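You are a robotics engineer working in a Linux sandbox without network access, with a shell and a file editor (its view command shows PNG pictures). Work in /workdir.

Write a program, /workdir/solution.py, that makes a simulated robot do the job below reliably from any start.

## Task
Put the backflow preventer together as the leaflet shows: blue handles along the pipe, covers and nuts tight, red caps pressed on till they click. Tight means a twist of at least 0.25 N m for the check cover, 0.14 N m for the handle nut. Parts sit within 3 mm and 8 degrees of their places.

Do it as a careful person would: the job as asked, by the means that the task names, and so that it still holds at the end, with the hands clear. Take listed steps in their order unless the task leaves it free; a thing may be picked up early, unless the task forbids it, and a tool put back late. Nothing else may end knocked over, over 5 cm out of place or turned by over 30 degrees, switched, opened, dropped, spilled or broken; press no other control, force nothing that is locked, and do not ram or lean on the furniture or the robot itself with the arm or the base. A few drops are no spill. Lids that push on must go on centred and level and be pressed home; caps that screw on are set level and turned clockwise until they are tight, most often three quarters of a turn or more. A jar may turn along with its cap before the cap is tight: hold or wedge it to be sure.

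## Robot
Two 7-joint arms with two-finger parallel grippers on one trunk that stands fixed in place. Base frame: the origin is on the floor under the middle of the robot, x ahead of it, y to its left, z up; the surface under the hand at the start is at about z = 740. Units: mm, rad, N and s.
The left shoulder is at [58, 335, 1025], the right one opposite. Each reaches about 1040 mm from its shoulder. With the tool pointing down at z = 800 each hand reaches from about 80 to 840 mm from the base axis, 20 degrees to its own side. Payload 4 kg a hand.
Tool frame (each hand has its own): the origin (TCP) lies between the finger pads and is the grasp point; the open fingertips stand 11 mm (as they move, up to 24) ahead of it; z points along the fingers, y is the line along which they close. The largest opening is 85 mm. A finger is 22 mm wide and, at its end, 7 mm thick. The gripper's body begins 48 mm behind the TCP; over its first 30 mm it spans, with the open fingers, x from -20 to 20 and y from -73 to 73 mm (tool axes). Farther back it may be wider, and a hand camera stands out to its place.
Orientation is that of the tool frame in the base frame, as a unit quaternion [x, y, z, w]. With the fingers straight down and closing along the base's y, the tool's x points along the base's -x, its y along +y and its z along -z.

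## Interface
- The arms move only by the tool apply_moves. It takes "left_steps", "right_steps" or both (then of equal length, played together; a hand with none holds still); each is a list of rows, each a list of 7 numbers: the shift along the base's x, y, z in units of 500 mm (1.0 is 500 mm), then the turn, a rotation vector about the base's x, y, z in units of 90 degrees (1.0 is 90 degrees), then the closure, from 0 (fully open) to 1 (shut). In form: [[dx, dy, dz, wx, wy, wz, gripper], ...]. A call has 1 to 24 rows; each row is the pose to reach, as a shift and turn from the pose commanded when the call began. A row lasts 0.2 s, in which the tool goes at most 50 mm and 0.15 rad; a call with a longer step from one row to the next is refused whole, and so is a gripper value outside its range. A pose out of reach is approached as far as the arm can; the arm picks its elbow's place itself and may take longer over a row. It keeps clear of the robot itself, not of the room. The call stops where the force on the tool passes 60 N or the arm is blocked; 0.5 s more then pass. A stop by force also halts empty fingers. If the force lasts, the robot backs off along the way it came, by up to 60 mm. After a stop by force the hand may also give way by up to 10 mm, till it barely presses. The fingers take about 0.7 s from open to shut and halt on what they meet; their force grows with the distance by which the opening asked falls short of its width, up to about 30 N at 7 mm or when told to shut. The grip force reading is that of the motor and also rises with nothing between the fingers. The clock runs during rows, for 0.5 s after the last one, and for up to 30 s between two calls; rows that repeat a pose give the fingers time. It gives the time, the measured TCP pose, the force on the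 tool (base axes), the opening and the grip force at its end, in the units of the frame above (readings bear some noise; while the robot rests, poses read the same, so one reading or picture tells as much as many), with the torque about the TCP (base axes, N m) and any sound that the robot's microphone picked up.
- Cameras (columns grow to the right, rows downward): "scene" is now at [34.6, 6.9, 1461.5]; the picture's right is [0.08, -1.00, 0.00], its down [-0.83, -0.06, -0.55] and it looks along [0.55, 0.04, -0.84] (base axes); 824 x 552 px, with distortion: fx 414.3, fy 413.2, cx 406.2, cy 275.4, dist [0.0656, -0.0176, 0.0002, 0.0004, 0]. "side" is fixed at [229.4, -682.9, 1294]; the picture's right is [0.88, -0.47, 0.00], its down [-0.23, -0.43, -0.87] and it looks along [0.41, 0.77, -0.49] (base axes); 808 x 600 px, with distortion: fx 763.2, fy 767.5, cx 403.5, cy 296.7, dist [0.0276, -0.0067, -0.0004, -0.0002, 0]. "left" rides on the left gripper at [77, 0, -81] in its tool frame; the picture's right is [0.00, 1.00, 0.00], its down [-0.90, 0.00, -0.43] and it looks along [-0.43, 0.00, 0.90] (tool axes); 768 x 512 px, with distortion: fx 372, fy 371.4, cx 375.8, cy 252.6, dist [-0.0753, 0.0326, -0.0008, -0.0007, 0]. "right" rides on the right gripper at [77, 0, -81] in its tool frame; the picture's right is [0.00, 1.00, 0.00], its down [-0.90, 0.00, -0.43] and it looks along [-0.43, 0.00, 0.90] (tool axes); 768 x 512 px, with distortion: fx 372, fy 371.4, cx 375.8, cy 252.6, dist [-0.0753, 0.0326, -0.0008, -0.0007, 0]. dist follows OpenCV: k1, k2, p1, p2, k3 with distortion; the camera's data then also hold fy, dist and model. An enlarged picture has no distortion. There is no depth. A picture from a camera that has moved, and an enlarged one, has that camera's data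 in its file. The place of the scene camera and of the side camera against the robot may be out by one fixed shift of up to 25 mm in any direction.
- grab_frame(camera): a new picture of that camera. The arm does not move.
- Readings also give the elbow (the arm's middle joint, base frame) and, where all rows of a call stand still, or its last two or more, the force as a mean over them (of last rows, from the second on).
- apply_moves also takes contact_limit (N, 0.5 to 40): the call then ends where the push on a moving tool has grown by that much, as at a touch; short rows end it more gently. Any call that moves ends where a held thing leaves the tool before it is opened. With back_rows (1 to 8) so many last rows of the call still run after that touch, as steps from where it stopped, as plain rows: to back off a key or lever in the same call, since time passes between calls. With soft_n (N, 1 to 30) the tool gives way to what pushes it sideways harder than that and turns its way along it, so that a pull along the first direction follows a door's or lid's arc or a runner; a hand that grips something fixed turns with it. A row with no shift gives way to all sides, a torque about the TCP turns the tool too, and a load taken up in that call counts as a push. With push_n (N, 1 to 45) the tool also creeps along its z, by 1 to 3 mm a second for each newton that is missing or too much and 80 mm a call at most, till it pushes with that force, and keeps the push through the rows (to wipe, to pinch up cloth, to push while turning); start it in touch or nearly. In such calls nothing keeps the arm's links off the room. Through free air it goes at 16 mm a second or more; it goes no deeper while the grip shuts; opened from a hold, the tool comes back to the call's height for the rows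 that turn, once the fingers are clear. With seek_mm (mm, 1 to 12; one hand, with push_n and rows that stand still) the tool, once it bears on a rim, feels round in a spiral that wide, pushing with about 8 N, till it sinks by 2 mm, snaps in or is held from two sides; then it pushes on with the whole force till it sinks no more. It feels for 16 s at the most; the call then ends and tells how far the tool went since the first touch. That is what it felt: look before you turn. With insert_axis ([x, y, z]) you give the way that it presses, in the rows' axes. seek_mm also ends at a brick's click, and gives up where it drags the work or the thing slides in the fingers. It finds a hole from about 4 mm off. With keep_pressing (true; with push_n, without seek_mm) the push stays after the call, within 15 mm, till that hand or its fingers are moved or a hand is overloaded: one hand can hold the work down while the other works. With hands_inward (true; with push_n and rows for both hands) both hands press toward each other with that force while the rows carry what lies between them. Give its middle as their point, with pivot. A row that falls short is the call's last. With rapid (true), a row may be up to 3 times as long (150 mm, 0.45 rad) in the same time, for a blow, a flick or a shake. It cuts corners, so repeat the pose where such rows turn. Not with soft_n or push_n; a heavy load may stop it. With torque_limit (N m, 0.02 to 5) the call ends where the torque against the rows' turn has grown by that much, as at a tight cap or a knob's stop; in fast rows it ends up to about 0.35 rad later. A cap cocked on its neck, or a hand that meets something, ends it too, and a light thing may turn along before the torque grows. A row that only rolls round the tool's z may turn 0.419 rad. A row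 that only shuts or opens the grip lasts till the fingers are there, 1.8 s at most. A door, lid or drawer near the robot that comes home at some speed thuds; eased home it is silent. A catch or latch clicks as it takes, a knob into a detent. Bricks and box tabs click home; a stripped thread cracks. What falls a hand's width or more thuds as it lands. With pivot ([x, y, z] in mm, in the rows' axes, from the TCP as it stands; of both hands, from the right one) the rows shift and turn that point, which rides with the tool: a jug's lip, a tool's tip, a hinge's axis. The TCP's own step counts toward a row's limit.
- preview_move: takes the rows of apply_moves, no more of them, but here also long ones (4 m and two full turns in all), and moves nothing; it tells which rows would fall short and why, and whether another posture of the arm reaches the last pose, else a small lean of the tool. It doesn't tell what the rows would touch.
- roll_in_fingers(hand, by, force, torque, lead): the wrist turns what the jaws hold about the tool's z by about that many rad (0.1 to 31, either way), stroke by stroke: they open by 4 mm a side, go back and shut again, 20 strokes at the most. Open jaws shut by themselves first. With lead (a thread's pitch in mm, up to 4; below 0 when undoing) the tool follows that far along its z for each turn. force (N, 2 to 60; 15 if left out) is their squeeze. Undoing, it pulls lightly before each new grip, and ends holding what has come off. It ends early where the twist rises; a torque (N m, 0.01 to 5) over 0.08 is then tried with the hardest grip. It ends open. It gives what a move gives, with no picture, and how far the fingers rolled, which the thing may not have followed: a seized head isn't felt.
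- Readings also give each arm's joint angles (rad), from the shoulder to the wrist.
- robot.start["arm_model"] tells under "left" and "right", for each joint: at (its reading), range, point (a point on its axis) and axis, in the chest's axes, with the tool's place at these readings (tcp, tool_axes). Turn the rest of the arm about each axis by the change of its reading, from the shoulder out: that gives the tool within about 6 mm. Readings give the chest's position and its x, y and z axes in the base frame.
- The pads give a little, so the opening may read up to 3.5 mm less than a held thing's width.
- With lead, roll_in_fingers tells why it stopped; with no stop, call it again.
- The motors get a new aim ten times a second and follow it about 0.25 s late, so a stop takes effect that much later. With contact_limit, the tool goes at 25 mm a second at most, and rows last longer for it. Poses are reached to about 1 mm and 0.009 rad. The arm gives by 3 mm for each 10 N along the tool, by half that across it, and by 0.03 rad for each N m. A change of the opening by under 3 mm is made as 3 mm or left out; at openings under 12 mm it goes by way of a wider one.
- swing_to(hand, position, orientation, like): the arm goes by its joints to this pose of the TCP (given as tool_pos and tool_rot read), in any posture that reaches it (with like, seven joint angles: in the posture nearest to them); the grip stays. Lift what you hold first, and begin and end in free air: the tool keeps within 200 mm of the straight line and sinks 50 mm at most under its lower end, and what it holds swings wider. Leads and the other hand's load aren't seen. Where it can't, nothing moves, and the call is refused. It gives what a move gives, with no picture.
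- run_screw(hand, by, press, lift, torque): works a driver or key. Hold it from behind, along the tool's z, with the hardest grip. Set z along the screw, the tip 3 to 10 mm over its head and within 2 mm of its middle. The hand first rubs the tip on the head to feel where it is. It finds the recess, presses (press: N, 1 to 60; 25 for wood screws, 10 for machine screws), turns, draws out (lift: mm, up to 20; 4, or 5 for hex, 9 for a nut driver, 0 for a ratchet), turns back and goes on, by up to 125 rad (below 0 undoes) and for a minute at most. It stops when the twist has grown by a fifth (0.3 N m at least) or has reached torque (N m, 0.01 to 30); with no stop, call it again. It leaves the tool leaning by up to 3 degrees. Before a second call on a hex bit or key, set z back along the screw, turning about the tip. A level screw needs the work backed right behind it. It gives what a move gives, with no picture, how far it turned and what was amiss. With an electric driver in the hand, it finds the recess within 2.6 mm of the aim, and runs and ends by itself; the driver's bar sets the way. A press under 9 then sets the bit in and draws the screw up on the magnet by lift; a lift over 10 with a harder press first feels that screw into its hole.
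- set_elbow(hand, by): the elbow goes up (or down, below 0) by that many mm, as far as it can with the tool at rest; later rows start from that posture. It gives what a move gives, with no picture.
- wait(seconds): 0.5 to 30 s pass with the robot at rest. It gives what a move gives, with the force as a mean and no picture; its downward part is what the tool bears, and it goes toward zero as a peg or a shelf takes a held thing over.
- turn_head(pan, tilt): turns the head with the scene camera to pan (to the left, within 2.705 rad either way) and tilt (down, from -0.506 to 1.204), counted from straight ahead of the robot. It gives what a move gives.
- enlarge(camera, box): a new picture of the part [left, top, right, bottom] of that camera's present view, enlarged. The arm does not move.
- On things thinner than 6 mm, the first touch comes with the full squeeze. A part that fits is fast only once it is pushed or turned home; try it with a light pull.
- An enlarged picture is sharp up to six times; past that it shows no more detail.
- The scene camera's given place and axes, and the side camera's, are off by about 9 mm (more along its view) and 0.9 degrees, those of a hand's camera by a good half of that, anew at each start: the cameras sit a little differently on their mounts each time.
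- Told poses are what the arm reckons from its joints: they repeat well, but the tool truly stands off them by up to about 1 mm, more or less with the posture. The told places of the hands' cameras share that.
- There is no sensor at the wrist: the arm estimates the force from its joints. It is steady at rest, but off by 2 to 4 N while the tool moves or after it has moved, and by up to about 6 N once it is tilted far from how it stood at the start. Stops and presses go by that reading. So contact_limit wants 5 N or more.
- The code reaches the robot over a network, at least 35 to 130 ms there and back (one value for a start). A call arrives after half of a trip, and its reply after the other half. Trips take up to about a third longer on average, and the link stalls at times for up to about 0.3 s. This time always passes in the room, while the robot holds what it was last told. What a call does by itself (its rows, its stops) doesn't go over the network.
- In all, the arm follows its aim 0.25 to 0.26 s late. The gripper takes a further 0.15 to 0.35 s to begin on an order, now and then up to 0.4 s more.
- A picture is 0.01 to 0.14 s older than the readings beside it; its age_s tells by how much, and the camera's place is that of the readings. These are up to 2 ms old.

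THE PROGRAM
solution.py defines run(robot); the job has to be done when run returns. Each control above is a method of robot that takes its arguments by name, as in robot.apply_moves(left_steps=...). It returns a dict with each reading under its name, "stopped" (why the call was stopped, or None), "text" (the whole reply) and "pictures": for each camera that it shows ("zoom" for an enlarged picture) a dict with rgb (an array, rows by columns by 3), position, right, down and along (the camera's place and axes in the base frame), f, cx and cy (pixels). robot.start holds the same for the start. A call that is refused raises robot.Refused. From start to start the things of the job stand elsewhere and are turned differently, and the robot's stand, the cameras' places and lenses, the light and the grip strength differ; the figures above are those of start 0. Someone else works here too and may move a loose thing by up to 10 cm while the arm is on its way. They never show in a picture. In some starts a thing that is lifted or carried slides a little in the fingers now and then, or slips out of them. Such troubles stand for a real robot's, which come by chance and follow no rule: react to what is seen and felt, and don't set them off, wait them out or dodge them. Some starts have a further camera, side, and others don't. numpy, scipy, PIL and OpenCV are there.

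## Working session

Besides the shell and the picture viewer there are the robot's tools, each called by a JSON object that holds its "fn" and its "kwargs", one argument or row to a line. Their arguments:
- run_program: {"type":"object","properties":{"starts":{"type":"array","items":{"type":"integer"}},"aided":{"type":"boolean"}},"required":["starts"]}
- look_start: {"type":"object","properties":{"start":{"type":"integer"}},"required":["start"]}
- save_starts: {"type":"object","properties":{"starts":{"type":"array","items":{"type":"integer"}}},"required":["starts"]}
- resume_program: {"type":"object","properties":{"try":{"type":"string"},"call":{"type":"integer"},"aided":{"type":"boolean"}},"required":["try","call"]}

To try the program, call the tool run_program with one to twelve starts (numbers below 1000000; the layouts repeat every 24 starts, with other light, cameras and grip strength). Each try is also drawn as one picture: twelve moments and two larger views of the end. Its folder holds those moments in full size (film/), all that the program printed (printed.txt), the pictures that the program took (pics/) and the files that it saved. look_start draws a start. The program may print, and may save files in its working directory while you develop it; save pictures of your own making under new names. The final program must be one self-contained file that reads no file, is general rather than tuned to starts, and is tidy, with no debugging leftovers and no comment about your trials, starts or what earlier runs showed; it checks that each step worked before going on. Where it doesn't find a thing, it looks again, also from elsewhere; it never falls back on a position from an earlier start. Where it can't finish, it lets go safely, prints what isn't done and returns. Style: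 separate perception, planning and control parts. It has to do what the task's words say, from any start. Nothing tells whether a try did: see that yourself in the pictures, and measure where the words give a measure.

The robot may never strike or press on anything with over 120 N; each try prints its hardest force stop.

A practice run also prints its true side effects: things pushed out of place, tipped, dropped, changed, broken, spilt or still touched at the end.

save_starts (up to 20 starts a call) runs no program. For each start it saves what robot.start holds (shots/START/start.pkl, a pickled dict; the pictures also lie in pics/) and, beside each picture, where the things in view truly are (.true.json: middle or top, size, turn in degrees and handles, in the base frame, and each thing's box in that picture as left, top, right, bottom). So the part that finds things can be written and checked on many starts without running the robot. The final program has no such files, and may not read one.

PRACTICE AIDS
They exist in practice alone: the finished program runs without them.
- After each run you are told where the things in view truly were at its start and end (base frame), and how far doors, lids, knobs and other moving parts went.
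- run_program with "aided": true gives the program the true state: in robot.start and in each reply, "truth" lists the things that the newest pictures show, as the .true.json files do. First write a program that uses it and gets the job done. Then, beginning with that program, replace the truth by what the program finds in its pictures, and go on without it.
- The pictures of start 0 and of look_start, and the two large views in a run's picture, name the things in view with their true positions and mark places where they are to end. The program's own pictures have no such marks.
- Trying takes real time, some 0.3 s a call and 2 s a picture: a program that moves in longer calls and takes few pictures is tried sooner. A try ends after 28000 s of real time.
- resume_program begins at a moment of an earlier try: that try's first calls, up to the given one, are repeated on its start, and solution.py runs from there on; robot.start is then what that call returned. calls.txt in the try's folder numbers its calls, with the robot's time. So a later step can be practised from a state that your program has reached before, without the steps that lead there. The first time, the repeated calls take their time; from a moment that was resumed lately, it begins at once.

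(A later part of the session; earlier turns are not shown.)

```bash
cd /workdir && cat src/60_hand.py src/62_look.py
```

```text
# ======================================================================================
# Control: one hand
# ======================================================================================

class Setback(Exception):
    """A step did not go as planned; it may be tried again."""


class Missing(Setback):
    """A thing is not where it was thought to be."""


class Unreachable(Setback):
    """The arm has run into its limits, or has been blocked."""


def setback_for(stop):
    """The setback that goes with the robot's reason for stopping."""
    if "out of reach" in stop or "arm was blocked" in stop:
        return Unreachable(stop)
    return Missing(stop) if "held thing left" in stop else Setback(stop)


class Link:
    """The robot's controls, with its latest readings and the sounds that it has heard."""

    def __init__(self, robot):
        self.robot, self.readings, self.sounds = robot, robot.start, []

    def call(self, control, **arguments):
        try:
            reply = getattr(self.robot, control)(**arguments)
        except self.robot.Refused as refusal:
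            raise Setback(f"{control} was refused: {refusal}") from refusal
        if "left_tool_pos" in reply:
            self.readings = reply
        self.sounds += [line for line in reply["text"].splitlines() if line.startswith("heard")]
        trace(self, control, arguments, reply)  #DEV
        return reply


class Hand:
    """Moves one arm and its gripper, and keeps track of the pose last commanded and of what it holds."""

    def __init__(self, link, side):
        self.link, self.side = link, side
        start = link.robot.start
        self.reach = Reach(start["arm_model"][side], np.array(start["chest position"]))
        self.posture = self.reading("joint angles")
        self.aim, self.asked = self.pose, min(self.opening, 85.0)
        self.mount, self.lens = CAMERA_MOUNT, start["pictures"][side]
        self.tint = table_tint(self.lens["rgb"])
        self.load, self.hold = None, None       # the part held, with its pose in the tool's frame, and how
        self.taken = None                       # that part as it was taken, or as it last slid to

    def reading(self, name):
        return np.array(self.link.readings[f"{self.side}_{name}"], float)

    @property
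    def pose(self):
        return pose(self.reading("tool_pos"), Rotation.from_quat(self.reading("tool_rot")).as_matrix())

    @property
    def opening(self):
        return float(self.reading("opening"))

    @property
    def twist(self):
        return self.reach.roll_sign * self.reading("joint angles")[6]

    @property
    def tangled(self):
        """Whether the forearm has rolled over or the wrist bends far backward, which leaves little room to move."""
        roll, bend = self.reading("joint angles")[4:6]
        return abs(roll) > 1.8 or bend < -0.9

    @property
    def pinching(self):
        """Whether something keeps the fingers from closing as far as they were asked to."""
        return self.opening > self.asked + 1.0

    @property
    def points(self):
        """Points on the hand and its load, in the tool's frame."""
        load = [apply(self.load.pose, self.load.kind.shape.vertices)] if self.load else []
        return np.vstack([HAND_POINTS, finger_points(round(self.opening)), finger_points(round(self.asked)), *load])

    def play(self, poses, **options):
        """Runs through the poses, with a pause after a long turn or a deep lean. Tells why it stopped, if it did."""
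        def far(p):
            return (length(rotvec_of(p[:3, :3] @ self.aim[:3, :3].T)) > 2.67
                    or (p[2, 2] > -0.79 and angle_between(p[:3, 2], self.aim[:3, 2]) > 0.35))

        while poses:
            rows = [np.r_[(p[:3, 3] - self.aim[:3, 3]) / 500,
                          rotvec_of(p[:3, :3] @ self.aim[:3, :3].T) / (np.pi / 2), 1 - self.asked / 85]
                    for p in poses[:24]]
            count = next((k + 1 for k, p in enumerate(poses[:24]) if far(p)), len(rows))
            reply = self.link.call("apply_moves", **options,
                                   **{f"{self.side}_steps": [row.tolist() for row in rows[:count]]})
            why = reply["stopped"] or ("a pose was out of reach" if "out of reach" in reply["text"] else None)
            if why and "held thing left" in why and self.pinching:
                self.aim = self.pose
                count = 1 + int(np.argmin([apart(p, self.aim) for p in poses[:count]]))
                poses = self.line(*poses[count:count + 1]) + poses[count + 1:]
            elif why or "push_n" in options:
                self.aim = self.pose
                return why
            else:
                self.aim, poses = poses[count - 1], poses[count:]
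                if length(rows[count - 1][3:6]) > 0.1:
                    self.raise_elbow()
        return None

    def raise_elbow(self):
        """As the tool turns, the arm may swing its elbow out and down toward the table. This brings it back up."""
        sag = self.reach.elbow(self.pose)[2] - self.reading("elbow")[2]
        if sag > 100:
            self.link.call("set_elbow", hand=self.side, by=float(sag - 30))

    def line(self, *goals, step=42.0):
        """The rows' poses for going through the goals in straight lines."""
        return [p for start, goal in zip((self.aim, *goals), goals) for p in between(start, goal, step, 0.13)]

    def move(self, *goals, step=42.0):
        """Moves through the goals and comes to rest at the last."""
        why = self.play(self.line(*goals, step=step) + [goals[-1]] * 2)
        if not why and length(self.pose[:3, 3] - self.aim[:3, 3]) > 1.2:
            self.aim = self.pose
            why = self.play(self.line(goals[-1], step=10) + [goals[-1]] * 2)
        if why:
            raise setback_for(why)
        self.aim = nudged(self.aim, 0.3 * np.r_[self.pose[:3, 3] - self.aim[:3, 3],
                                                rotvec_of(self.pose[:3, :3] @ self.aim[:3, :3].T)])

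    def adjust(self, goal):
        """A short move that brings the measured pose, not the commanded one, to the goal."""
        self.move(goal @ inverse(self.pose) @ self.aim, step=8)

    def feel(self, by, limit=6.0, step=2.0):
        """Moves by this shift till something is touched. Gives the distance left."""
        count, goal = int(np.clip(np.ceil(length(by) / step), 1, 22)), self.pose[:3, 3] + by
        why = self.play([shifted(self.aim, by * min(k / count, 1)) for k in range(1, count + 2)], contact_limit=limit)
        if why and "out of reach" in why:
            raise Unreachable(why)
        return max(float((goal - self.pose[:3, 3]) @ unit(by)), 0.0) if why else 0.0

    def push(self, force, **options):
        """Presses straight down for a moment."""
        self.play([self.aim] * 6, push_n=force, insert_axis=[0, 0, -1], **options)

    def grip(self, opening):
        self.asked = float(np.clip(opening, 0, 85))
        self.play([self.aim] * 2)

    def use(self, control, **arguments):
        """Calls one of the robot's own routines for this hand, and gives its report."""
        reply = self.link.call(control, hand=self.side, **arguments)
        self.aim = self.pose
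        return reply["text"]

    def picture(self, box=None):
        """A view through the hand's camera: the whole of it, or this box of pixels enlarged."""
        if box is None:
            picture = self.link.call("grab_frame", camera=self.side)["pictures"][self.side]
        else:
            picture = self.link.call("enlarge", camera=self.side, box=[int(v) for v in box])["pictures"]["zoom"]
        keep(self, picture, box)  #DEV
        return View(picture, self.pose, self.mount, self.tint, self.opening)

    def close_up(self, point, span):
        """An enlarged view, span mm high, round this point."""
        local = apply(inverse(self.pose @ self.mount), point)
        size = np.array(np.shape(self.lens["rgb"])[1::-1])
        half = size / size[1] * np.clip(round(span * self.lens["f"] / local[2] / 4) * 2, size[1] // 12, size[1] // 2)
        middle = np.clip(np.round(local[:2] / local[2] * self.lens["f"] + (self.lens["cx"], self.lens["cy"])),
                         half, size - half)
        return self.picture([*(middle - half), *(middle + half)])


# ======================================================================================
# Control: getting about and looking
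# ======================================================================================

class Lookout:
    """Moves the hands over the table, one at a time, and keeps the scene up to date from their cameras."""

    def __init__(self, robot):
        self.link, self.scene, self.surveys = Link(robot), Scene(), 0
        self.hands = [Hand(self.link, side) for side in ("left", "right")]
        self.reaches = [hand.reach for hand in self.hands]

    @property
    def calibrated(self):
        return all(hand.mount is not CAMERA_MOUNT for hand in self.hands)

    def go(self, hand, goal):
        """Moves the hand over all that is in its way; if the arm gets tangled, once more from its first posture."""
        def follow_route():
            hand.move(*route(hand.reach, self.scene.terrain(), hand.points, hand.aim, goal, hand.twist))

        with contextlib.suppress(Unreachable):
            follow_route()
            if not hand.tangled:
                return
        with contextlib.suppress(Setback):
            self.unwind(hand)
        try:
            follow_route()
        except Unreachable:
            hand.reach.missed.append(goal)
            raise

    def park(self, hand):
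        rest = parking_pose(hand.side)
        if length(hand.aim[:3, 3] - rest[:3, 3]) > 20:
            self.go(hand, rest)

    def unwind(self, hand):
        """Brings an arm that has run into its limits back to its parking pose and its first posture."""
        rest = parking_pose(hand.side)
        hand.play(hand.line(shifted(hand.aim, max(TALL - hand.aim[2, 3], 0) * UP)))
        hand.use("swing_to", position=rest[:3, 3].tolist(), like=[*hand.posture[:6], 0.0],
                 orientation=Rotation.from_matrix(rest[:3, :3]).as_quat().tolist())

    def travel(self, hand, goal):
        self.park(self.hands[hand is self.hands[0]])
        self.go(hand, goal)

    def survey(self):
        """Looks over the whole table, finds the body and maps the ground. Gives the views."""
        TAG[0] = "survey"  #DEV
        scene, views = self.scene, []
        for hand in self.hands:
            if not hand.load:
                hand.asked = 0.0
            for stop in survey_poses(hand.side, self.surveys):
                self.travel(hand, stop)
                views.append(hand.picture())
        self.surveys += 1
        shape = sum((kind.shape.at(where[:3, 3], where[:3, :3]) for (kind, _), where in scene.fitted.items()), BODY)
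        fit = find_body(Survey(views), shape, None if self.calibrated else MOUNT_DOUBT)
        say("survey body", fit.pose[:3, 3], np.degrees(heading(fit.pose[:3, 0])), fit.match)  #DEV
        if fit.match < 0.4:
            raise Missing("the body was not found")
        scene.body = fit.pose
        scene.ground = map_ground(Survey(views, scene.assembly()), scene.body)
        return views

    def take_stock(self, lost=None):
        """Finds the parts that are still to be fitted. Those of the lost kind are sought on the plate too."""
        scene, views = self.scene, self.survey()
        wanted = {kind: len(scene.free_places(kind)) for kind in LEAFLET}
        scene.loose = find_parts(Survey(views, scene.assembly()), scene.ground, wanted, scene.dismissed,
                                 strays(lost, views, scene.assembly()) if lost else [])
        say("stock", *["%s%s t%.0f r%.2f;" % (p.kind.name, p.middle.round(), np.degrees(p.tilt), p.rating) for p in scene.loose])  #DEV
        note(ground=(scene.ground.heights.astype(np.int16), scene.ground.bare), body=scene.body, loose=[(p.kind.name, p.pose) for p in scene.loose])  #DEV

    def look_round(self, hand, target, count, span, used=(), wide=False):
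        """Close-ups of a point from so many sides, each after a wide view if that is asked for."""
        views = []
        for stop in viewpoints(hand.reach, self.scene.terrain(), target, count, hand.twist, used):
            self.travel(hand, stop)
            if wide:
                views.append(hand.picture())
            views.append(hand.close_up(target, span))
        if not views:
            raise Setback("there is no place to look from")
        return views

    def calibrate(self, hand, count):
        """Learns how the hand's camera sits on its mount, by looking at the body from all round."""
        TAG[0] = "calibrate"  #DEV
        scene = self.scene
        views = self.look_round(hand, apply(scene.body, (0, 0, 60)), count, 130, wide=True)
        fit, mount = fit_mount(views, scene.body, scene.assembly()[1:])
        say("calibrate", hand.side, fit.pose[:3, 3], np.degrees(rotvec_of(fit.pose[:3, :3])), "match %.2f" % fit.match, (inverse(CAMERA_MOUNT) @ mount)[:3, 3], np.degrees(rotvec_of((inverse(CAMERA_MOUNT) @ mount)[:3, :3])))  #DEV
        if fit.match < 0.35:
            raise Missing("the body is not where it was")
        scene.body, hand.mount = fit.pose, mount

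    def inspect(self, hand, kind, near, hiders):
        """The part that close-ups show near a point, and those close-ups."""
        views = []
        for count in (2, 1):
            views += self.look_round(hand, near, count, 2 * kind.radius + 50, views)
            part = find_near(kind, views, near, hiders)
            say("inspect", kind.name, part.middle, "moved", part.middle - near, "foot %.1f tilt %.1f match %.2f out %.2f" % (part.foot, np.degrees(part.tilt), part.match, standing_out(part, views)))  #DEV
            note(what="inspect", kind=kind.name, pose=part.pose, views=len(views))  #DEV
            if part.match > 0.5 and part.tilt < 0.02:
                break
        return part, views

    def check_load(self, hand):
        """Measures how the part sits in the hand, and gives the picture."""
        if not hand.pinching:
            raise Missing(f"the {hand.load.kind.name} is not in the hand")
        view = hand.close_up(apply(hand.pose, hand.load.middle), 90)
        if hand.hold.squeeze < 10:
            steady, slid = (fit_load(hand.taken, hand.hold, view, play) for play in (1, 4))
            say("load", hand.load.kind.name, *["shift %s turn %s match %.2f" % (f.pose[:3, 3] - hand.taken.pose[:3, 3], np.degrees(rotvec_of(f.pose[:3, :3] @ hand.taken.pose[:3, :3].T)).round(1), f.match) for f in (steady, slid)[:1 + (slid.match > steady.match + 0.03)]])  #DEV
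            if slid.match > steady.match + 0.06 or length(steady.middle - hand.taken.middle) > 2.5:
                hand.taken = slid if slid.match > 0.3 else hand.taken
                steady = fit_load(hand.taken, hand.hold, view)
            note(what="load", kind=hand.load.kind.name, pose=hand.pose @ steady.pose)  #DEV
            if hand.hold is WALL_PINCH and steady.match < 0.33:
                raise Setback("the gasket has swung round in the fingers")
            if steady.match > 0.25:
                hand.load = steady
        return view

    def check_body(self, hand, views=()):
        """Measures where the body stands, from a new wide view and any others from the same place.
        Where the camera has only a glimpse of it, a poor fit tells nothing."""
        scene, wide = self.scene, hand.picture()
        hiders = scene.assembly()[1:] + ([(hand.load.kind.shape, hand.pose @ hand.load.pose)] if hand.load else [])
        fit = refit_body(scene.body, [wide, *views], hiders)
        glimpse = wide.shows(apply(scene.body, BODY.vertices)).mean() < 0.15
        say("body", fit.pose[:3, 3] - scene.body[:3, 3], np.degrees(rotvec_of(fit.pose[:3, :3] @ scene.body[:3, :3].T)), "z %.2f seen %.2f match %.2f" % (fit.pose[2, 3], wide.shows(apply(scene.body, BODY.vertices)).mean(), fit.match))  #DEV
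        note(what="body", kind="body", pose=fit.pose)  #DEV
        if glimpse and (fit.match < 0.5 or apart(fit.pose, scene.body) > 3):
            return
        if fit.match < 0.38:
            raise Missing("the body is not where it was")
        scene.body = pose(fit.pose[:3, 3], turn(heading(fit.pose[:3, 0]) * UP))

    def check_place(self, hand, kind, place):
        """The part as it is seen at its place: from where the hand is, and if in doubt from elsewhere too."""
        scene = self.scene
        hiders, where = scene.assembly(without=(kind, place)), scene.body @ pose((*place, kind.home))
        middle = apply(where, kind.middle)
        if length(hand.pose[:3, 3] - middle) < 110:
            part = fit_at_place(kind, where, [hand.close_up(middle, 2 * kind.radius + 40)], hiders)
            report(part, scene.body, place)  #DEV
            if sits_home(part, scene.body, place) and part.match > 0.45 and kind is not GASKET:
                return part
        found, views = self.inspect(hand, kind, middle + 3 * UP, hiders)
        part = fit_at_place(kind, where, views, hiders)
        report(part, scene.body, place), report(found, scene.body, place)  #DEV
        at_place, elsewhere = (one.match * (0.1 + colour_share(one, views, hiders)) for one in (part, found))
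        return found if elsewhere > 1.1 * at_place else part
```

```bash
cd /workdir && cat src/64_handle.py src/66_job.py
```

```text
# ======================================================================================
# Control: handling the body and the parts
# ======================================================================================

class Fitter(Lookout):
    """Takes parts and fits them, by sight and by feel."""

    def __init__(self, robot):
        super().__init__(robot)
        self.tried = []             # the tool's poses in grips that have failed
        self.slips = []             # the kind and place of a screwed part, for each time the fingers slipped round it

    def slide_body(self, hand, shift):
        """Drags the body over the table, with a finger in each of its chambers."""
        TAG[0] = "slide"  #DEV
        tool = slide_grip(hand.reach, self.scene.body, shift)[1]
        hand.asked = 72.0
        self.travel(hand, tool @ pose(-42 * UP))
        self.check_body(hand)
        tool = slide_grip(hand.reach, self.scene.body, shift)[1]
        if hand.feel(tool[:3, 3] - hand.pose[:3, 3], 8, 4) > 8:
            raise Setback("the fingers did not enter the chambers")
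        hand.grip(0)
        held, way = inverse(hand.pose) @ self.scene.body, unit(shift)
        if hand.opening > 45:
            hand.play(hand.line(shifted(hand.aim, 5 * UP), shifted(hand.aim, 5 * UP + shift + 14 * way), step=2.5))
            hand.play([shifted(hand.aim, -16 * way - 5 * UP)] * 3)
            body = hand.pose @ held
            self.scene.body = pose((*body[:2, 3], TABLE), turn(heading(body[:3, 0]) * UP))
        hand.grip(72)
        hand.move(hand.aim @ pose(-45 * UP))

    def pick(self, hand, part, grip, views):
        """Takes the part, after a last look at it from just above."""
        hand.asked = grip.opening
        self.tried.append(grip.pose)
        self.travel(hand, grip.approach)
        view = hand.close_up(part.middle, 2 * part.kind.radius + 40)
        here = refit(grip.part, [view], shift=0.7)
        grip.part = refit(grip.part, [*views, view])
        say("last look match %.2f all %.2f" % (here.match, grip.part.match), grip.part.middle - part.middle)  #DEV
        note(what="last", kind=part.kind.name, pose=grip.part.pose)  #DEV
        if here.match < min(0.5 * part.match, 0.3) or apart(grip.pose, self.tried[-1]) > 30:
            raise Setback(f"the {part.kind.name} has moved")
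        if grip.hold is WALL_PINCH:
            hand.adjust(shifted(grip.approach, 3 * UP))
            hand.feel(grip.pose[:3, 3] + 3 * UP - hand.pose[:3, 3], step=4)
            hand.feel(-6 * UP, 5, 0.7)
        else:
            hand.adjust(grip.approach)
            if hand.feel(grip.pose[:3, 3] - hand.pose[:3, 3], step=3) > 2.5:
                raise Setback(f"the fingers met something beside the {part.kind.name}")
        hand.grip(grip.hold.width - grip.hold.squeeze)
        if not hand.pinching or hand.opening > grip.hold.width + 3:
            raise Setback(f"the fingers did not close on the {part.kind.name} as planned")
        off = (inverse(hand.pose) @ grip.pose)[:3, 3] * (1, grip.hold is WALL_PINCH, 1)
        if hand.feel(25 * UP, 15, 3) > 5 and hand.pinching:
            raise Setback(f"the {part.kind.name} is stuck")
        hand.load = hand.taken = Part(part.kind, pose(off) @ inverse(grip.tool))
        hand.hold = grip.hold
        self.scene.loose.remove(part)
        if on_peg(part):
            self.scene.pegs.append((rod(part.kind.radius - 3, -12, 1), pose(part.middle)))
        self.check_load(hand)
        self.tried.pop()

    def lower(self, hand, by):
        """Lowers the load by so much, or till it touches. Gives the distance left."""
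        left = hand.feel(-by * UP)
        if not hand.pinching:
            raise Missing(f"the {hand.load.kind.name} has slipped from the hand")
        return left

    def release(self, hand):
        """Opens the fingers and draws back. Gives the part as it was let go."""
        part = Part(hand.load.kind, hand.pose @ hand.load.pose)
        hand.grip(hand.hold.width + 8)
        hand.load = None
        hand.move(hand.aim @ pose(-30 * UP), step=8)
        return part

    def lay_down(self, hand, setting=None):
        """Sets the load on the table; with no plan, on the best spot that there is for it."""
        scene, load = self.scene, hand.load
        TAG[0] = "lay " + load.kind.name  #DEV
        if setting is None:
            terrain = scene.terrain()
            spots = free_spots(self.reaches, self.hands.index(hand), scene, terrain, hand.pose[:3, 3])
            settings = (laying_down(hand.reach, terrain, spots, load.kind, hand.hold, load.pose, tilt, slack)
                        for slack in (4, 15) for tilt in (0, load.kind.safe_tilt, np.pi / 2))
            setting = next((setting for setting in settings if setting.target is not None), None)
        if setting is None:
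            raise Setback(f"there is no spot for the {load.kind.name}")
        self.travel(hand, shifted(setting.target, (setting.drop + 15) * UP) @ inverse(load.pose))
        hand.feel(-15.5 * UP)
        scene.loose.append(self.release(hand))

    def line_up(self, hand, target, height, allowance):
        """Brings the load right over its place at this height; target is its pose there in the body's frame.
        The allowance shifts it along the line of sight, along which the camera measures least well."""
        for _ in range(3):
            self.check_body(hand, [self.check_load(hand)])
            tool = hand.pose
            sight = level(heading(tool[:3, :3] @ (hand.load.middle - hand.mount[:3, 3])))
            part = shifted(self.scene.body @ target, (height - target[2, 3]) * UP + allowance * sight)
            askew = angle_between(hand.load.pose[:3, 2], -UP)
            if askew > hand.hold.pitch + 0.03:
                raise Setback(f"the {hand.load.kind.name} has turned in the fingers")
            goal = part @ inverse(hand.load.pose)
            if hand.load.kind.tight:
                goal = pose(part[:3, 3] - hand.aim[:3, :3] @ hand.load.pose[:3, 3], hand.aim[:3, :3])
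            say("correct", goal[:3, 3] - tool[:3, 3], np.degrees(rotvec_of(goal[:3, :3] @ tool[:3, :3].T)))  #DEV
            hand.adjust(goal)
            if length((goal - tool)[:3, 3]) < 2:
                return

    def insert(self, hand, setting):
        """Carries the load to its place and lowers it as far as it goes by a light push."""
        scene, kind = self.scene, hand.load.kind
        target, hover = inverse(scene.body) @ setting.target, kind.entry + 6

        def over(height):
            return shifted(scene.body @ target, (height - kind.rest) * UP) @ inverse(hand.load.pose)

        def short():
            return (hand.pose @ hand.load.pose)[2, 3] - scene.body[2, 3] - kind.rest - setting.drop

        if hand.load.tilt < 1.85:
            self.travel(hand, hand.reach.pulled_in(righted(over(135), 1.1)))
            self.check_body(hand)
        self.travel(hand, hand.reach.pulled_in(over(max(hover, 118))))
        self.check_body(hand)
        upright = hand.load.tilt > 2.7 and kind not in (SPRING, GASKET)
        for attempt, allowance in enumerate((0, 0, 0, 0) if upright else (0, 1.3, -1.3, 2.6, -2.6)):
            hand.move(over(hover), step=15)
            self.line_up(hand, target, hover, allowance)
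            self.lower(hand, short() + (1.5 if setting.drop == 0 else 0))
            say("lowered short %.2f" % short(), (inverse(scene.body) @ hand.pose @ hand.load.pose)[:2, 3] - setting.place)  #DEV
            if short() > kind.snag and upright:
                if attempt < 2:
                    self.wiggle(hand)
                else:
                    hand.push(9, seek_mm=2.5)
                say("eased short %.2f" % short())  #DEV
            if short() < kind.snag:
                return
        raise Setback(f"the {kind.name} does not go in")

    def wiggle(self, hand):
        """Turns the load to and fro under a light push, so that it slips past an edge or finds its square."""
        pivot = hand.pose[:3, :3] @ hand.load.pose[:3, 3]
        turns = [0.04, 0.08, 0.12, 0.08, 0.04, 0, -0.04, -0.08, -0.12, -0.08, -0.04, 0, 0, 0]
        hand.play([pose(hand.aim[:3, 3], turn(by * UP) @ hand.aim[:3, :3]) for by in turns],
                  push_n=6, insert_axis=[0, 0, -1], pivot=pivot.tolist())

    def stand_over(self, hand, place, height, opening, lines):
        """Brings the empty hand upright over a place, its fingertips at this height, closing along one of the lines."""
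        scene, reach = self.scene, hand.reach
        tools = [scene.body @ pose((*place, height + fingertip(opening)), tool_rot(line - np.pi / 2)) for line in lines]
        tool = min(tools, key=lambda tool: min(reach.strain(tool), 1e3) + 3 * abs(reach.twist(tool) - hand.twist))
        local = inverse(scene.body) @ tool
        hand.asked = opening
        self.travel(hand, tool)
        self.check_body(hand)
        hand.adjust(scene.body @ local)

    def click_cap(self, hand, place):
        """Presses a cap with the closed fingertips, ever harder till it clicks. Tells whether it is on."""
        self.stand_over(hand, place, CAP.rest + 28, 0, np.radians(np.arange(0, 360, 15)))
        touched = hand.feel(-19 * UP, 5) > 0
        for force in (20, 32, 45) if touched else ():
            hand.push(force)
            say("cap top %.2f" % (hand.pose[2, 3] - fingertip(0) - self.scene.body[2, 3]), self.link.sounds)  #DEV
            if any("snap" in sound or "click" in sound for sound in self.link.sounds):
                break
        self.withdraw(hand)
        return touched

    def withdraw(self, hand):
        """Lifts the empty hand, and opens it for a look at the work."""
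        hand.move(shifted(hand.aim, 35 * UP), step=10)
        hand.grip(60)

    def straddle(self, hand, part, place, height):
        """Puts the open fingers on either side of a threaded part whose underside is at this height."""
        hold, body = part.kind.holds[0], self.scene.body
        tips = hold.floor + 1 + max(height - (4 if part.kind is NUT else 0), part.kind.home)
        upright = tool_rot(yaw_and_lean(hand.aim[:3, :3])[0])
        hand.adjust(pose(apply(body, (*place, tips + fingertip(hold.width))), upright))

    def regrip(self, hand, part, place):
        """Brings the open fingers round a threaded part, in line with its flats."""
        kind, local = part.kind, inverse(self.scene.body) @ part.pose
        self.stand_over(hand, place, local[2, 3] + 2 * kind.middle[2] + 8, kind.holds[0].width + 12,
                        heading(local[:3, 0]) + np.radians(FLATS))
        self.straddle(hand, part, place, local[2, 3])

    def screw_down(self, hand, part, place):
        """Turns the part between the fingers clockwise, following it down. Tells whether it got tight.
        Well more than the twist needed is asked for, and less of a margin where the fingers can't give that."""
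        kind, text = part.kind, ""
        height, hand.load = (inverse(self.scene.body) @ part.pose)[2, 3], None
        while height > kind.home - 6 and "torque asked" not in text and "on nothing" not in text:
            if text:
                self.straddle(hand, part, place, height)
            torque = kind.tight * max(1.8 - 0.3 * self.slips.count((kind, place)), 1.25)
            text = hand.use("roll_in_fingers", by=7.5, force=25, torque=torque, lead=kind.lead)
            hand.asked = max(hand.opening, kind.holds[0].width + 8)
            rolled = sum(map(float, re.findall(r"fingers rolled: ([\d.]+)", text)))
            height -= max(rolled, 2) * kind.lead / (2 * np.pi)
            if "torque asked" not in text and height < kind.home + (1 if rolled < 7.4 else -2):
                self.slips.append((kind, place))
            say("rolled %.1f height %.1f tips %.2f" % (rolled, height, hand.pose[2, 3] - fingertip(kind.holds[0].width) - self.scene.body[2, 3]))  #DEV
        self.withdraw(hand)
        return "torque asked" in text

    def unscrew(self, hand, part, place):
        """Backs off a part that has jammed on its thread."""
        kind = part.kind
        depth = max(kind.rest - (inverse(self.scene.body) @ part.pose)[2, 3], 0)
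        self.regrip(hand, part, place)
        hand.use("roll_in_fingers", by=-min(3 + 2 * np.pi * depth / kind.lead, 30), force=40, lead=-kind.lead)
        hand.grip(kind.holds[0].width + 10)
        self.withdraw(hand)

    def shed_ring(self, hand, ring, place):
        """A ring may cling to the finger within it. Then it is pressed on the seat while that finger passes outside.
        ring is the part as it was pinched, in the tool's frame."""
        guess = Part(GASKET, shifted(ring.pose, np.sign(ring.middle[1]) * (hand.opening - 7) / 2 * Y))
        for _ in range(3):
            view = hand.close_up(apply(hand.pose, ring.middle), 90)
            found = fit_load(guess, WALL_PINCH, view)
            seen = Part(GASKET, hand.pose @ found.pose)
            say("cling match %.2f colour %.2f" % (found.match, colour_share(seen, [view], ())))  #DEV
            if found.match * colour_share(seen, [view], ()) < 0.2:
                return
            out = level(heading(apply(hand.pose, fingertip(0) * UP) - seen.middle))
            hand.adjust(shifted(hand.pose, apply(self.scene.body, (*place, 114)) + 10 * out - seen.middle))
            hand.feel(-29 * UP, 8)
            hand.move(hand.aim @ pose(-40 * UP), step=8)

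    def work_gasket(self, hand, place, part):
        """Centres a ring that hangs on its seat between the fingers, and presses it down round the seat.
        A side that hangs beside the chamber is first pushed in and drawn up over the rim."""
        def tips_to(height, opening):
            return (self.scene.body[2, 3] + height + fingertip(opening) - hand.pose[2, 3]) * UP

        ring = Part(GASKET, inverse(self.scene.body) @ part.pose)
        line = heading(ring.middle - (*place, 0) + 20 * ring.pose[:3, 2] * np.sign(ring.pose[2, 2]))
        stages = [(74, 54), (81, 48), (84.5, 45)]
        for way, first in ((line, 0 if ring.foot < 81.5 else 2), (line + np.pi / 2, 2)):
            self.stand_over(hand, place, 102, 72, [way, way + np.pi])
            for height, opening in stages[first:]:
                hand.feel(tips_to(height, opening), 8, 3)
                hand.grip(opening)
                hand.close_up(apply(self.scene.body, (*place, 88)), 85)  #DEV
            hand.grip(52)
            hand.move(shifted(hand.aim, tips_to(101, 38.5)), step=8)
            hand.grip(38.5)
            hand.feel(tips_to(86.5, 38.5), 9)
            say("pressed gasket left %.2f" % tips_to(86.5, 38.5)[2])  #DEV
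            hand.close_up(apply(self.scene.body, (*place, 88)), 85)  #DEV
            self.withdraw(hand)


# ======================================================================================
# Control: the job
# ======================================================================================

class Job(Fitter):
    """Goes through the leaflet's steps in order, and checks each part before it takes the next."""

    def __init__(self, robot):
        super().__init__(robot)
        self.stale = True           # whether the scene has to be surveyed anew
        self.doubt = None           # the hand, kind and place of a part that may or may not have got there
        self.baffled = []           # the arms that found no way to take a part, each with where that part was

    def get_ready(self, kind):
        """Finds the body, draws it within reach, calibrates the cameras on it, and finds the parts."""
        scene = self.scene
        if self.calibrated:
            self.take_stock(lost=kind)
        else:
            self.survey()
        chambers_open = len(scene.free_places(POPPET)) == len(CHAMBERS)
        shift = plan_slide(self.reaches, scene) if chambers_open else np.zeros(3)
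        say("slide", shift)  #DEV
        if shift.any():
            hand = min(self.hands, key=lambda hand: slide_grip(hand.reach, scene.body, shift)[0])
            self.calibrate(hand, 3)
            self.slide_body(hand, shift)
        if shift.any() or not scene.loose:
            for hand in sorted(self.hands, key=lambda hand: hand.aim[2, 3]):
                self.calibrate(hand, 5)
            self.take_stock()
        self.stale = False

    def secure(self, hand, kind, place, fast=False):
        """Looks at a place, and presses or turns the part there till it is home. Tells whether one is seen."""
        scene, fast = self.scene, fast or not (kind is CAP or kind.tight)
        scene.loose = [part for part in scene.loose if not (part.kind is kind and blocks(part, scene.body, place))]
        scene.fitted[kind, place] = pose((*place, kind.home))
        try:
            for attempt in range(6):
                part = self.check_place(hand, kind, place)
                home = (fast or attempt == 5) and sits_home(part, scene.body, place)
                if home or attempt == 5 or not convincing(part) or not is_started(part, scene.body, place):
                    break
                if kind is GASKET:
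                    self.work_gasket(hand, place, part)
                elif kind is CAP:
                    fast = self.click_cap(hand, place)
                elif fast:
                    self.unscrew(hand, part, place)
                    fast = False
                else:
                    self.regrip(hand, part, place)
                    fast = self.screw_down(hand, part, place)
        finally:
            del scene.fitted[kind, place]
        if home and not fast:
            print(f"A {kind.name} sits at its place, but may not be tight.")
        if home:
            scene.fitted[kind, place] = inverse(scene.body) @ part.pose if kind.tight else pose((*place, kind.home))
        elif convincing(part):
            print(f"A {kind.name} does not sit right and has to be taken again.")
            scene.loose.insert(0, part)
        self.doubt = None
        return convincing(part)

    def advance(self, kind):
        """Takes one part of this kind to its place, or to a spot from which that can be done."""
        scene = self.scene
        if not scene.parts(kind):
            raise Missing(f"no {kind.name} was found")
        seen, arm, place = assign(self.reaches, scene, kind, self.baffled)
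        hand = self.hands[arm]
        self.doubt = (hand, kind, place) if blocks(seen, scene.body, place) else None
        TAG[0] = kind.name; say("=====", kind.name, hand.side, place, seen.middle.round(), self.link.readings["time"], "real %.0f" % (time.time() - T0))  #DEV
        hand.asked = 40.0
        part, views = self.inspect(hand, kind, seen.middle, scene.assembly())
        scene.loose.remove(seen)
        if not convincing(part) or failures(part, self.tried) > 3 + 3 * dismissals(part, scene.dismissed):
            scene.dismissed.append(seen)
            raise Missing(f"the {kind.name} is not where it was seen")
        scene.loose.append(part)
        grip, setting = plan_transfer(self.reaches, arm, scene, part, place, self.tried)
        if grip is None:
            self.baffled.append((hand.reach, part.middle))
            raise Setback(f"there is no way to take the {kind.name}")
        say("plan", grip.family[1:], "w", grip.hold.width, "cost %.1f lean %.0f" % (grip.cost, np.degrees(angle_between(grip.pose[:3, 2], -UP))), "->", setting.place or setting.target[:3, 3], "cost %.1f drop %.1f lean %.0f" % (setting.cost, setting.drop, np.degrees(angle_between((setting.target @ grip.tool)[:3, 2], -UP))))  #DEV
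        self.pick(hand, part, grip, views)
        if not setting.place:
            return self.lay_down(hand, setting)
        self.doubt = hand, kind, place
        self.link.sounds.clear()
        self.insert(hand, setting)
        if kind.tight:
            hand.push(6)
            tight = self.screw_down(hand, Part(kind, scene.body @ pose((*place, kind.rest))), place)
        else:
            load = hand.load
            self.release(hand)
            if kind is GASKET:
                self.shed_ring(hand, load, place)
            hand.grip(60)
        if not self.secure(hand, kind, place, kind.tight and tight):
            self.doubt = hand, kind, place
            raise Missing(f"the {kind.name} is not seen at its place")

    def recover(self):
        """Leaves both hands empty and clear of everything."""
        for hand in self.hands:
            try:
                if hand.load and hand.pinching:
                    self.lay_down(hand)
                elif hand.aim[2, 3] < TALL - 60:
                    self.stale |= bool(hand.load)
                    hand.load = None
                    hand.grip(hand.opening + 8)
                    hand.move(hand.reach.pulled_in(hand.aim @ pose(-30 * UP)), step=8)
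            except Setback as setback:
                print(f"While clearing the {hand.side} hand: {setback}")
                self.stale = True
                with contextlib.suppress(Setback):
                    self.unwind(hand)
            if not hand.pinching:
                hand.load = None

    def do_step(self, kind):
        """Fits all parts of one kind. Tells whether that was done."""
        for _ in range(len(kind.places) + 14):
            if not self.scene.free_places(kind):
                break
            try:
                if any(hand.load for hand in self.hands):
                    raise Setback("a hand still holds a part")
                if self.stale:
                    self.get_ready(kind)
                if self.doubt:
                    self.secure(*self.doubt)
                else:
                    self.advance(kind)
            except (Setback, ValueError, cv2.error) as setback:
                print(f"Setback at the {kind.name}s: {setback}")
                if not isinstance(setback, Setback): import traceback; say(traceback.format_exc())  #DEV
                say("SETBACK", kind.name, type(setback).__name__, setback)  #DEV
                self.stale |= isinstance(setback, Missing) or not isinstance(setback, Setback)
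                self.recover()
        return not self.scene.free_places(kind)

    def run(self):
        for kind in LEAFLET:
            if kind.name in SKIP: continue  #DEV
            if not self.do_step(kind):
                if GO_ON: self.doubt = None; continue  #DEV
                break
        with contextlib.suppress(Setback):
            self.recover()
            for hand in self.hands:
                self.park(hand)
        counts = {kind.name: len(self.scene.free_places(kind)) for kind in LEAFLET}
        left = [f"{count} {name}(s)" for name, count in counts.items() if count]
        print("Not fitted: " + ", ".join(left) if left else "The backflow preventer is put together.")


def run(robot):
    Job(robot).run()
```

```bash
cd /workdir && cat src/32_find.py; cat brief.sh
```

```text
# ======================================================================================
# Perception: maps of the table, and finding the body and the parts
# ======================================================================================

CELL, MAP_CORNER, MAP_SHAPE = 2.0, np.array([180.0, -680.0]), (420, 760)


def cells(points):
    """The map's row and column under each point."""
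    index = np.clip(np.rint((points[..., :2] - MAP_CORNER) / CELL), 0, np.array(MAP_SHAPE) - 1).astype(np.intp)
    return index[..., 0], index[..., 1]


def cell_points(rows, columns, height):
    return np.stack([MAP_CORNER[0] + CELL * rows, MAP_CORNER[1] + CELL * columns, height + 0 * rows], -1)


def disc(radius):
    return cv2.getStructuringElement(cv2.MORPH_ELLIPSE, (2 * round(radius / CELL) + 1,) * 2)


def map_to_picture(view, height):
    """The homography from the map, at this height, to the view's pixels."""
    plane = np.array([[0, CELL, MAP_CORNER[0]], [CELL, 0, MAP_CORNER[1]], [0, 0, height], [0, 0, 1]])
    return np.c_[np.diag([*view.focal, 1])[:, :2], [*view.centre, 1]] @ inverse(view.pose)[:3] @ plane


def from_above(view, image, height):
    """An image of the view laid onto the map, as if all in it were at this height."""
    return cv2.warpPerspective(image, map_to_picture(view, height), MAP_SHAPE[::-1],
                               flags=cv2.INTER_LINEAR | cv2.WARP_INVERSE_MAP)


class Survey:
    """Views of the table, with what is already known in them left out."""

    def __init__(self, views, known=()):
        self.views, self.known, self.clear = views, list(known), [view.clear_of(known) for view in views]

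    def leave_out(self, solids):
        self.known += solids
        self.clear = [clear * view.clear_of(solids) for view, clear in zip(self.views, self.clear)]

    def confine(self, area):
        """Leaves out what does not stand against this area of the table."""
        for view, clear in zip(self.views, self.clear):
            clear *= cv2.warpPerspective(np.uint8(area), map_to_picture(view, TABLE), tuple(map(int, view.size)))

    def showing(self, point, count):
        """The nearest views that show the point and what is round it."""
        around = point + 15 * np.array([X, Y, -X, -Y])
        views = [view for view, clear in zip(self.views, self.clear) if view.shows(around).all()
                 and clear[tuple(np.int32(view.project(around).T[::-1]))].any()]
        return sorted(views, key=lambda view: length(view.eye - point))[:count]

    def images(self, *names):
        return [clear * np.minimum(sum(likeness(name, *view.colours) for name in names), 1)
                for view, clear in zip(self.views, self.clear)]

    def laid(self, images, height):
        return np.array([from_above(view, image, height) for view, image in zip(self.views, images)])

    def agreed(self, images, height):
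        """The mean of the images over the views that show each cell at this height."""
        return self.laid(images, height).sum(0) / (self.laid(self.clear, height).sum(0) + 0.3)


def stamp(heights, shape, where):
    """Raises a map of heights to a solid's upper faces."""
    points = apply(where, shape.vertices)
    faces = shape.faces[shape.normals @ where[2, :3] > 0.01]
    tops, layer = points[faces, 2].max(1), np.zeros_like(heights)
    corners = np.rint((points[:, 1::-1] - MAP_CORNER[::-1]) / CELL).astype(np.int32)
    for k in np.argsort(tops):
        cv2.fillConvexPoly(layer, corners[faces[k]], float(tops[k]))
    np.maximum(heights, layer, out=heights)


@dataclass
class Ground:
    """The fixed things: the heights of table, boards and whatever is large; where the table is, and where bare."""
    heights: np.ndarray
    top: np.ndarray
    bare: np.ndarray


def hull(points):
    """The map of the convex hull of these (column, row) cells."""
    return cv2.fillConvexPoly(np.zeros(MAP_SHAPE, np.uint8), cv2.convexHull(np.int32(points)), 1) > 0


def opened(image, radius):
    """The map without what is narrower than a disc of this radius."""
    return cv2.morphologyEx(np.float32(image), cv2.MORPH_OPEN, disc(radius))


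def closed(image, radius):
    """The map without the gaps that are narrower than a disc of this radius."""
    return cv2.morphologyEx(np.float32(image), cv2.MORPH_CLOSE, disc(radius))


def depth_in(area):
    """For each cell, how far it lies inside the area."""
    return cv2.distanceTransform(np.uint8(area), cv2.DIST_L2, 5) * CELL


def map_ground(survey, body):
    """A cell is as high as the lowest point over it through which table, board or cloth was seen.
    What is taller than the cloth is the leaflet, which leans away from the robot."""
    table, plate = survey.images("table"), np.zeros(MAP_SHAPE, np.float32)
    stamp(plate, block((-172, -72, 0), (172, 72, 1)), body)
    green = opened(survey.agreed(table, TABLE) > 0.5, 8) > 0
    corners = np.argwhere(green)[:, ::-1]
    top, room = hull(corners), hull(np.vstack([corners, corners * (1, 0)]))
    wood = opened((survey.agreed(survey.images("wood"), BOARD) > 0.5) & top & (plate == 0), 8)
    patches, _ = ndimage.label(opened(closed(wood, 14), 36))
    boards = np.zeros(MAP_SHAPE, bool)
    for patch in np.flatnonzero(np.bincount(patches.ravel()) * CELL ** 2 > 8000)[1:]:
        boards |= hull(np.rint(cv2.boxPoints(cv2.minAreaRect(np.float32(np.argwhere(patches == patch)[:, ::-1])))))
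    cloth = cv2.dilate(opened(survey.agreed(survey.images("cap"), CLOTH - 30) > 0.4, 15), disc(30)) > 0
    lowest = np.float32(np.select([boards | (plate > 0) | ~top, cloth], [TABLE, CLOTH], TALL))
    bare, beside = np.zeros(MAP_SHAPE, bool), cv2.dilate(np.uint8(green), disc(30)) & top
    for view, seen in zip(survey.views, survey.laid(table, TABLE) * beside > 0.8):
        bare |= seen
        eye = (view.eye[1::-1] - MAP_CORNER[::-1]) / CELL
        for height in np.arange(TABLE, min(TALL, view.eye[2] - 50), 15):
            shrink = (view.eye[2] - height) / (view.eye[2] - TABLE)
            through = cv2.warpAffine(np.uint8(seen & green | boards), np.c_[shrink * np.eye(2), (1 - shrink) * eye],
                                     MAP_SHAPE[::-1]) > 0
            lowest[through] = np.minimum(lowest[through], height)
    lowest[bare] = TABLE
    large = np.minimum(lowest, cv2.dilate(opened(closed(lowest, 4), 40), disc(20)))
    ramp = 2 * CELL * np.arange(MAP_SHAPE[0])[:, None]
    large = np.where(large > CLOTH + 40, np.minimum.accumulate(large - ramp) + ramp, large)
    return Ground(np.float32(np.select([~room, boards], [TALL, BOARD], large)), top, bare & ~boards)


def find_body(survey, shape=BODY, mount_doubt=None):
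    """Finds the plate by its colour, then fits the body's shape to it either way round."""
    plate = survey.agreed(survey.images("plate"), TABLE + 10)[::2, ::2]
    offsets = np.moveaxis(np.mgrid[-48:49, -48:49], 0, -1) * 2 * CELL
    guesses = []
    for yaw in np.radians(np.arange(0, 180, 3)):
        along, across = np.abs(offsets @ level(yaw)[:2]), np.abs(offsets @ level(yaw + np.pi / 2)[:2])
        inside = (along < 160) & (across < 60)
        score = cv2.filter2D(plate, -1, np.float32(inside) * 2 - ((along < 176) & (across < 76)),
                             borderType=cv2.BORDER_CONSTANT)
        guesses.append((score.max(), yaw, np.unravel_index(score.argmax(), score.shape)))
    _, yaw, (row, column) = max(guesses)
    middle = cell_points(2 * row, 2 * column, TABLE)
    views = survey.showing(middle, 3)
    return max((fit_shape(shape, pose(middle, turn(a * UP)), views, [10, 10, 0.1, 1e-3, 1e-3, 0.08], [12, 8, 5, 3, 2],
                          stance=STANCE_ERROR if mount_doubt is None else 3.0, mount_doubt=mount_doubt)
                for a in (yaw, yaw + np.pi)), key=lambda fit: fit.match)


def colour_patches(kind, survey, area, floors):
    """The points of the area at which the views agree best on a patch of the part's colour and size.
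    floors are the lowest and highest that it may stand on."""
    images, size = survey.images(kind.name), np.hypot(*kind.shape.vertices[:, :2].T).max()
    heights, scores = np.arange(floors[0] + min(size, kind.middle[2]), floors[1] + kind.middle[2], 5), []
    for height in heights:
        colour = survey.agreed(images, height) ** 1.5
        scores.append(cv2.filter2D(colour - opened(colour, size + 4), -1, disc(size) / disc(size).sum()))
    best = np.max(scores, 0) * area
    while best.max() > 0.04:
        row, column = np.unravel_index(best.argmax(), MAP_SHAPE)
        yield cell_points(row, column, heights[np.argmax([score[row, column] for score in scores])])
        cv2.circle(best, (int(column), int(row)), round(1.4 * kind.radius / CELL), 0, -1)


SIGHT_LINES = sphere(np.radians(12))


@lru_cache(None)
def templates(kind):
    """The attitudes in which a part is sought; and, for each line of sight, points of its outline,
    their directions, and points of its surface, all about its middle."""
    axes = [axis for axis in sphere(np.radians(15)) if axis[2] > -1e-6 or not kind.two_way]
    spins = np.arange(0, kind.spin - 1e-6, np.radians(15)) if kind.spin else [0.0]
    attitudes = np.array([swing(UP, axis) @ turn(spin * UP) for axis in axes for spin in spins])
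    shape, looks = kind.shape.at(-kind.middle), []
    for eye in SIGHT_LINES * 250:
        edge, share = shape.outline(eye, kind.radius / 250 / 12)
        chosen = np.linspace(0, len(edge), 64, False).astype(int)
        looks.append((*shape.on_edges(edge[chosen], share[chosen]), shape.surface(eye, 24)))
    return (attitudes, *map(np.array, zip(*looks)))


def template_scores(kind, view, near, offsets, pixel):
    """How well the view bears out the part in each attitude, with its middle at each offset from near."""
    attitudes, *looks = templates(kind)
    distance = length(view.eye - near)
    frame = swing(view.pose[:3, 2], near - view.eye) @ view.pose[:3, :3]

    def flat(points):
        local = points @ frame
        return local[..., :2] * distance / (distance + local[..., 2:]) / pixel

    shifts = np.rint(flat(offsets)).astype(int)
    play = np.abs(shifts).max()
    half = play + int(1.15 * kind.radius / pixel) + 2
    grid = np.moveaxis(np.mgrid[-half:half + 1, -half:half + 1], 0, -1)
    where = view.project(near + grid * pixel @ frame[:, :2].T).astype(np.float32)
    depth = int(np.clip(np.log2(1.3 * pixel * view.scale(near)), 0, 3))
    patch = cv2.remap(view.layer(depth), where / 2 ** depth, None, cv2.INTER_LINEAR)
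    slopes = np.gradient(patch, axis=(0, 1))
    tensor = ((slopes[0] + 1j * slopes[1]) ** 2).sum(2)
    channels = [abs(tensor) / (abs(tensor) + 120) * np.cos(np.angle(tensor) / 2 - k * np.pi / 8) ** 6 for k in range(8)]
    channels.append(likeness(kind.name, *(cv2.remap(tint, where, None, cv2.INTER_LINEAR) for tint in view.colours)))
    shown = view.shows((near + grid * pixel @ frame[:, :2].T).reshape(-1, 3)).reshape(grid.shape[:2])
    windows = np.lib.stride_tricks.sliding_window_view(np.float32(np.where(shown, channels, 0.3)),
                                                       (2 * play + 1,) * 2, (1, 2))
    line = np.argmax((view.eye - near) @ attitudes @ SIGHT_LINES.T, 1)
    outline, along, surface = (look[line] @ attitudes.transpose(0, 2, 1) for look in looks)
    along = along @ frame
    channel = np.rint(np.arctan2(-along[..., 0], along[..., 1]) / (np.pi / 8)).astype(int) % 8
    total = 0
    for points, channel, weight in ((outline, channel, 1.0), (surface, np.full(surface.shape[:2], 8), 0.5)):
        index = np.rint(flat(points)).astype(int) + half - play
        total += weight * sum(windows[channel[:, k], index[:, k, 0], index[:, k, 1]]
                              for k in range(points.shape[1])) / points.shape[1]
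    return total[:, shifts[:, 0] + play, shifts[:, 1] + play]


def standing_out(part, views):
    """How much more of the part's colour the views show inside its outline than just outside."""
    gains = [0.0]
    for view in views:
        corners, rim = view.project(apply(part.pose, part.kind.shape.vertices)), 5 * view.scale(part.middle)
        low = np.int32(np.clip(corners.min(0) - rim, 0, view.size - 1))
        high = np.int32(np.clip(corners.max(0) + rim, low + 1, view.size))
        colour = likeness(part.kind.name, *(tint[low[1]:high[1], low[0]:high[0]] for tint in view.colours))
        outside = np.ones(colour.shape, np.uint8)
        for face in np.int32(np.rint(corners - low))[part.kind.shape.faces]:
            cv2.fillConvexPoly(outside, face, 0)
        away = cv2.distanceTransform(outside, cv2.DIST_L2, 3) / rim
        inner, outer = colour[away == 0], colour[(away > 0.25) & (away < 1)]
        if len(inner) and len(outer):
            gains.append(inner.mean() - outer.mean())
    return max(float(np.sum(gains)) / (len(views) + 0.3), 0.0)


def recognise(kind, views, near, within, hiders=()):
    """The pose, with its middle within so many mm of near, in which the part explains the views best."""
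    pixel = max(kind.radius / 16, 0.7)
    steps = np.arange(-round(within / pixel), round(within / pixel) + 1) * pixel
    offsets = np.array(list(itertools.product(steps, steps, steps[::2])))
    attitudes = templates(kind)[0]
    scores = sum(template_scores(kind, view, near, offsets, pixel) for view in views)
    lowest = (attitudes[:, 2] @ (kind.shape.vertices - kind.middle).T).min(1)
    scores[lowest[:, None] + offsets[:, 2] + near[2] < TABLE - 3] = 0
    best, axes = scores.max(1), attitudes[:, :, 2]
    chosen = [np.argmax(best * (axes[:, 2] > 0.999))]
    for _ in range(5):
        chosen.append(np.argmax(best))
        alike = axes @ axes[chosen[-1]]
        best = best * ((np.abs(alike) if kind.two_way else alike) < 0.93)
    finest = 2.5 / max(view.scale(near) for view in views)
    found = []
    for rank, k in enumerate(chosen):
        guess = pose(near + offsets[scores[k].argmax()], attitudes[k])
        lean = 0.15 if rank else 1e-3
        fit = fit_shape(kind.shape.at(-kind.middle), guess, views, [3, 3, 3, lean, lean, 0.15],
                        np.geomspace(2.5 * pixel, min(finest, pixel), 5), hiders)
        part = Part(kind, fit.pose @ pose(-kind.middle), fit.match)
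        found.append(((fit.match - 0.15) * fit.outline ** 0.5 * (0.3 + standing_out(part, views))
                      * (1.0 if rank else 1.08), rank, part))
    return max(found)[2]


def candidates(kind, survey, area, count, floors=(TABLE, TABLE + 21)):
    """What may be parts of this kind in an area of the map, each with its rating."""
    rated = []
    for point in itertools.islice(colour_patches(kind, survey, area, floors), count):
        views = survey.showing(point, 4)
        if views:
            part = recognise(kind, views, point, 10, survey.known[:1])
            rated.append((part.match * (0.3 + standing_out(part, views)), part))
    return rated


def strays(kind, views, assembly):
    """What may be parts of this kind that have fallen onto the plate, or clearly lie on the pipework."""
    body, area = assembly[0][1], np.zeros(MAP_SHAPE, np.float32)
    stamp(area, block((-166, -66, 0), (166, 66, 1)), body)
    alike = [solid for solid in assembly if solid[0] is kind.shape]
    on_top = candidates(kind, Survey(views, alike), area > 0, 5, (TABLE + 40, TABLE + 95))
    return (candidates(kind, Survey(views, [(FITTINGS, body), *assembly[1:]]), area > 0, 6)
            + [(rating, part) for rating, part in on_top if rating > 0.5])


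def dismissals(part, dismissed):
    """How often a closer look has found no such part there."""
    return sum(old.kind is part.kind and length(old.middle - part.middle) < 15 for old in dismissed)


def find_parts(survey, ground, wanted, dismissed, others=()):
    """The likeliest so many parts of each kind, among those in the survey and these other candidates.

    Kinds that are easily told come first and are then left out. A part comes later where a closer look
    has found none before."""
    def rank(rating, part):
        return -rating * 0.5 ** dismissals(part, dismissed)

    tall = (ground.heights > BOARD) & (cv2.dilate(ground.heights, disc(80)) > CLOTH + 40)
    survey.confine(cv2.erode(np.uint8(ground.top), disc(6)) & cv2.erode(np.uint8(~tall), disc(20)))
    area = cv2.erode(np.uint8(ground.top), disc(40), borderValue=0) & cv2.erode(np.uint8(~tall), disc(26))
    parts = []
    for kind in (COVER, HANDLE, POPPET, CAP, SEAT, GASKET, SPRING, NUT):
        rated = candidates(kind, survey, area, wanted[kind] and wanted[kind] + 6)
        chosen = []
        for rating, part in sorted(rated + [pair for pair in others if pair[1].kind is kind], key=lambda p: rank(*p)):
            part.rating = rating  #DEV
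            if rating > 0.22 and all(length((other.middle - part.middle)[:2]) > 12 for other in chosen):
                chosen.append(part)
        find_parts.extra[kind] = chosen[wanted[kind]:]  #DEV
        parts += chosen[:wanted[kind]]
        survey.leave_out([part.solid for part in chosen[:wanted[kind]]])
    return parts
find_parts.extra = {}  #DEV
#!/bin/bash
# one line a part
grep "=====\|lowered\|eased\|rolled [0-9]\|at place\|SETBACK\|pressed\|cap top\|^plan\|Traceback\|Error" runs/$1/say.txt | grep -v "^  \." | sed 's/=====/\n=/; s/lowered short/ls/; s/at place [a-z]*/@/; s/match//; s/ yaw [-0-9]*//; s/^plan (0, [^)]*) w [0-9.]* cost [0-9.]* lean 0 -> ([^)]*) cost [0-9.]* drop 0.0 lean 0//; s/rolled/r/; s/height/h/; s/  */ /g' | tr '\n' ' ' | sed 's/ = /\n/g' | cut -c1-${2:-400}; echo
```

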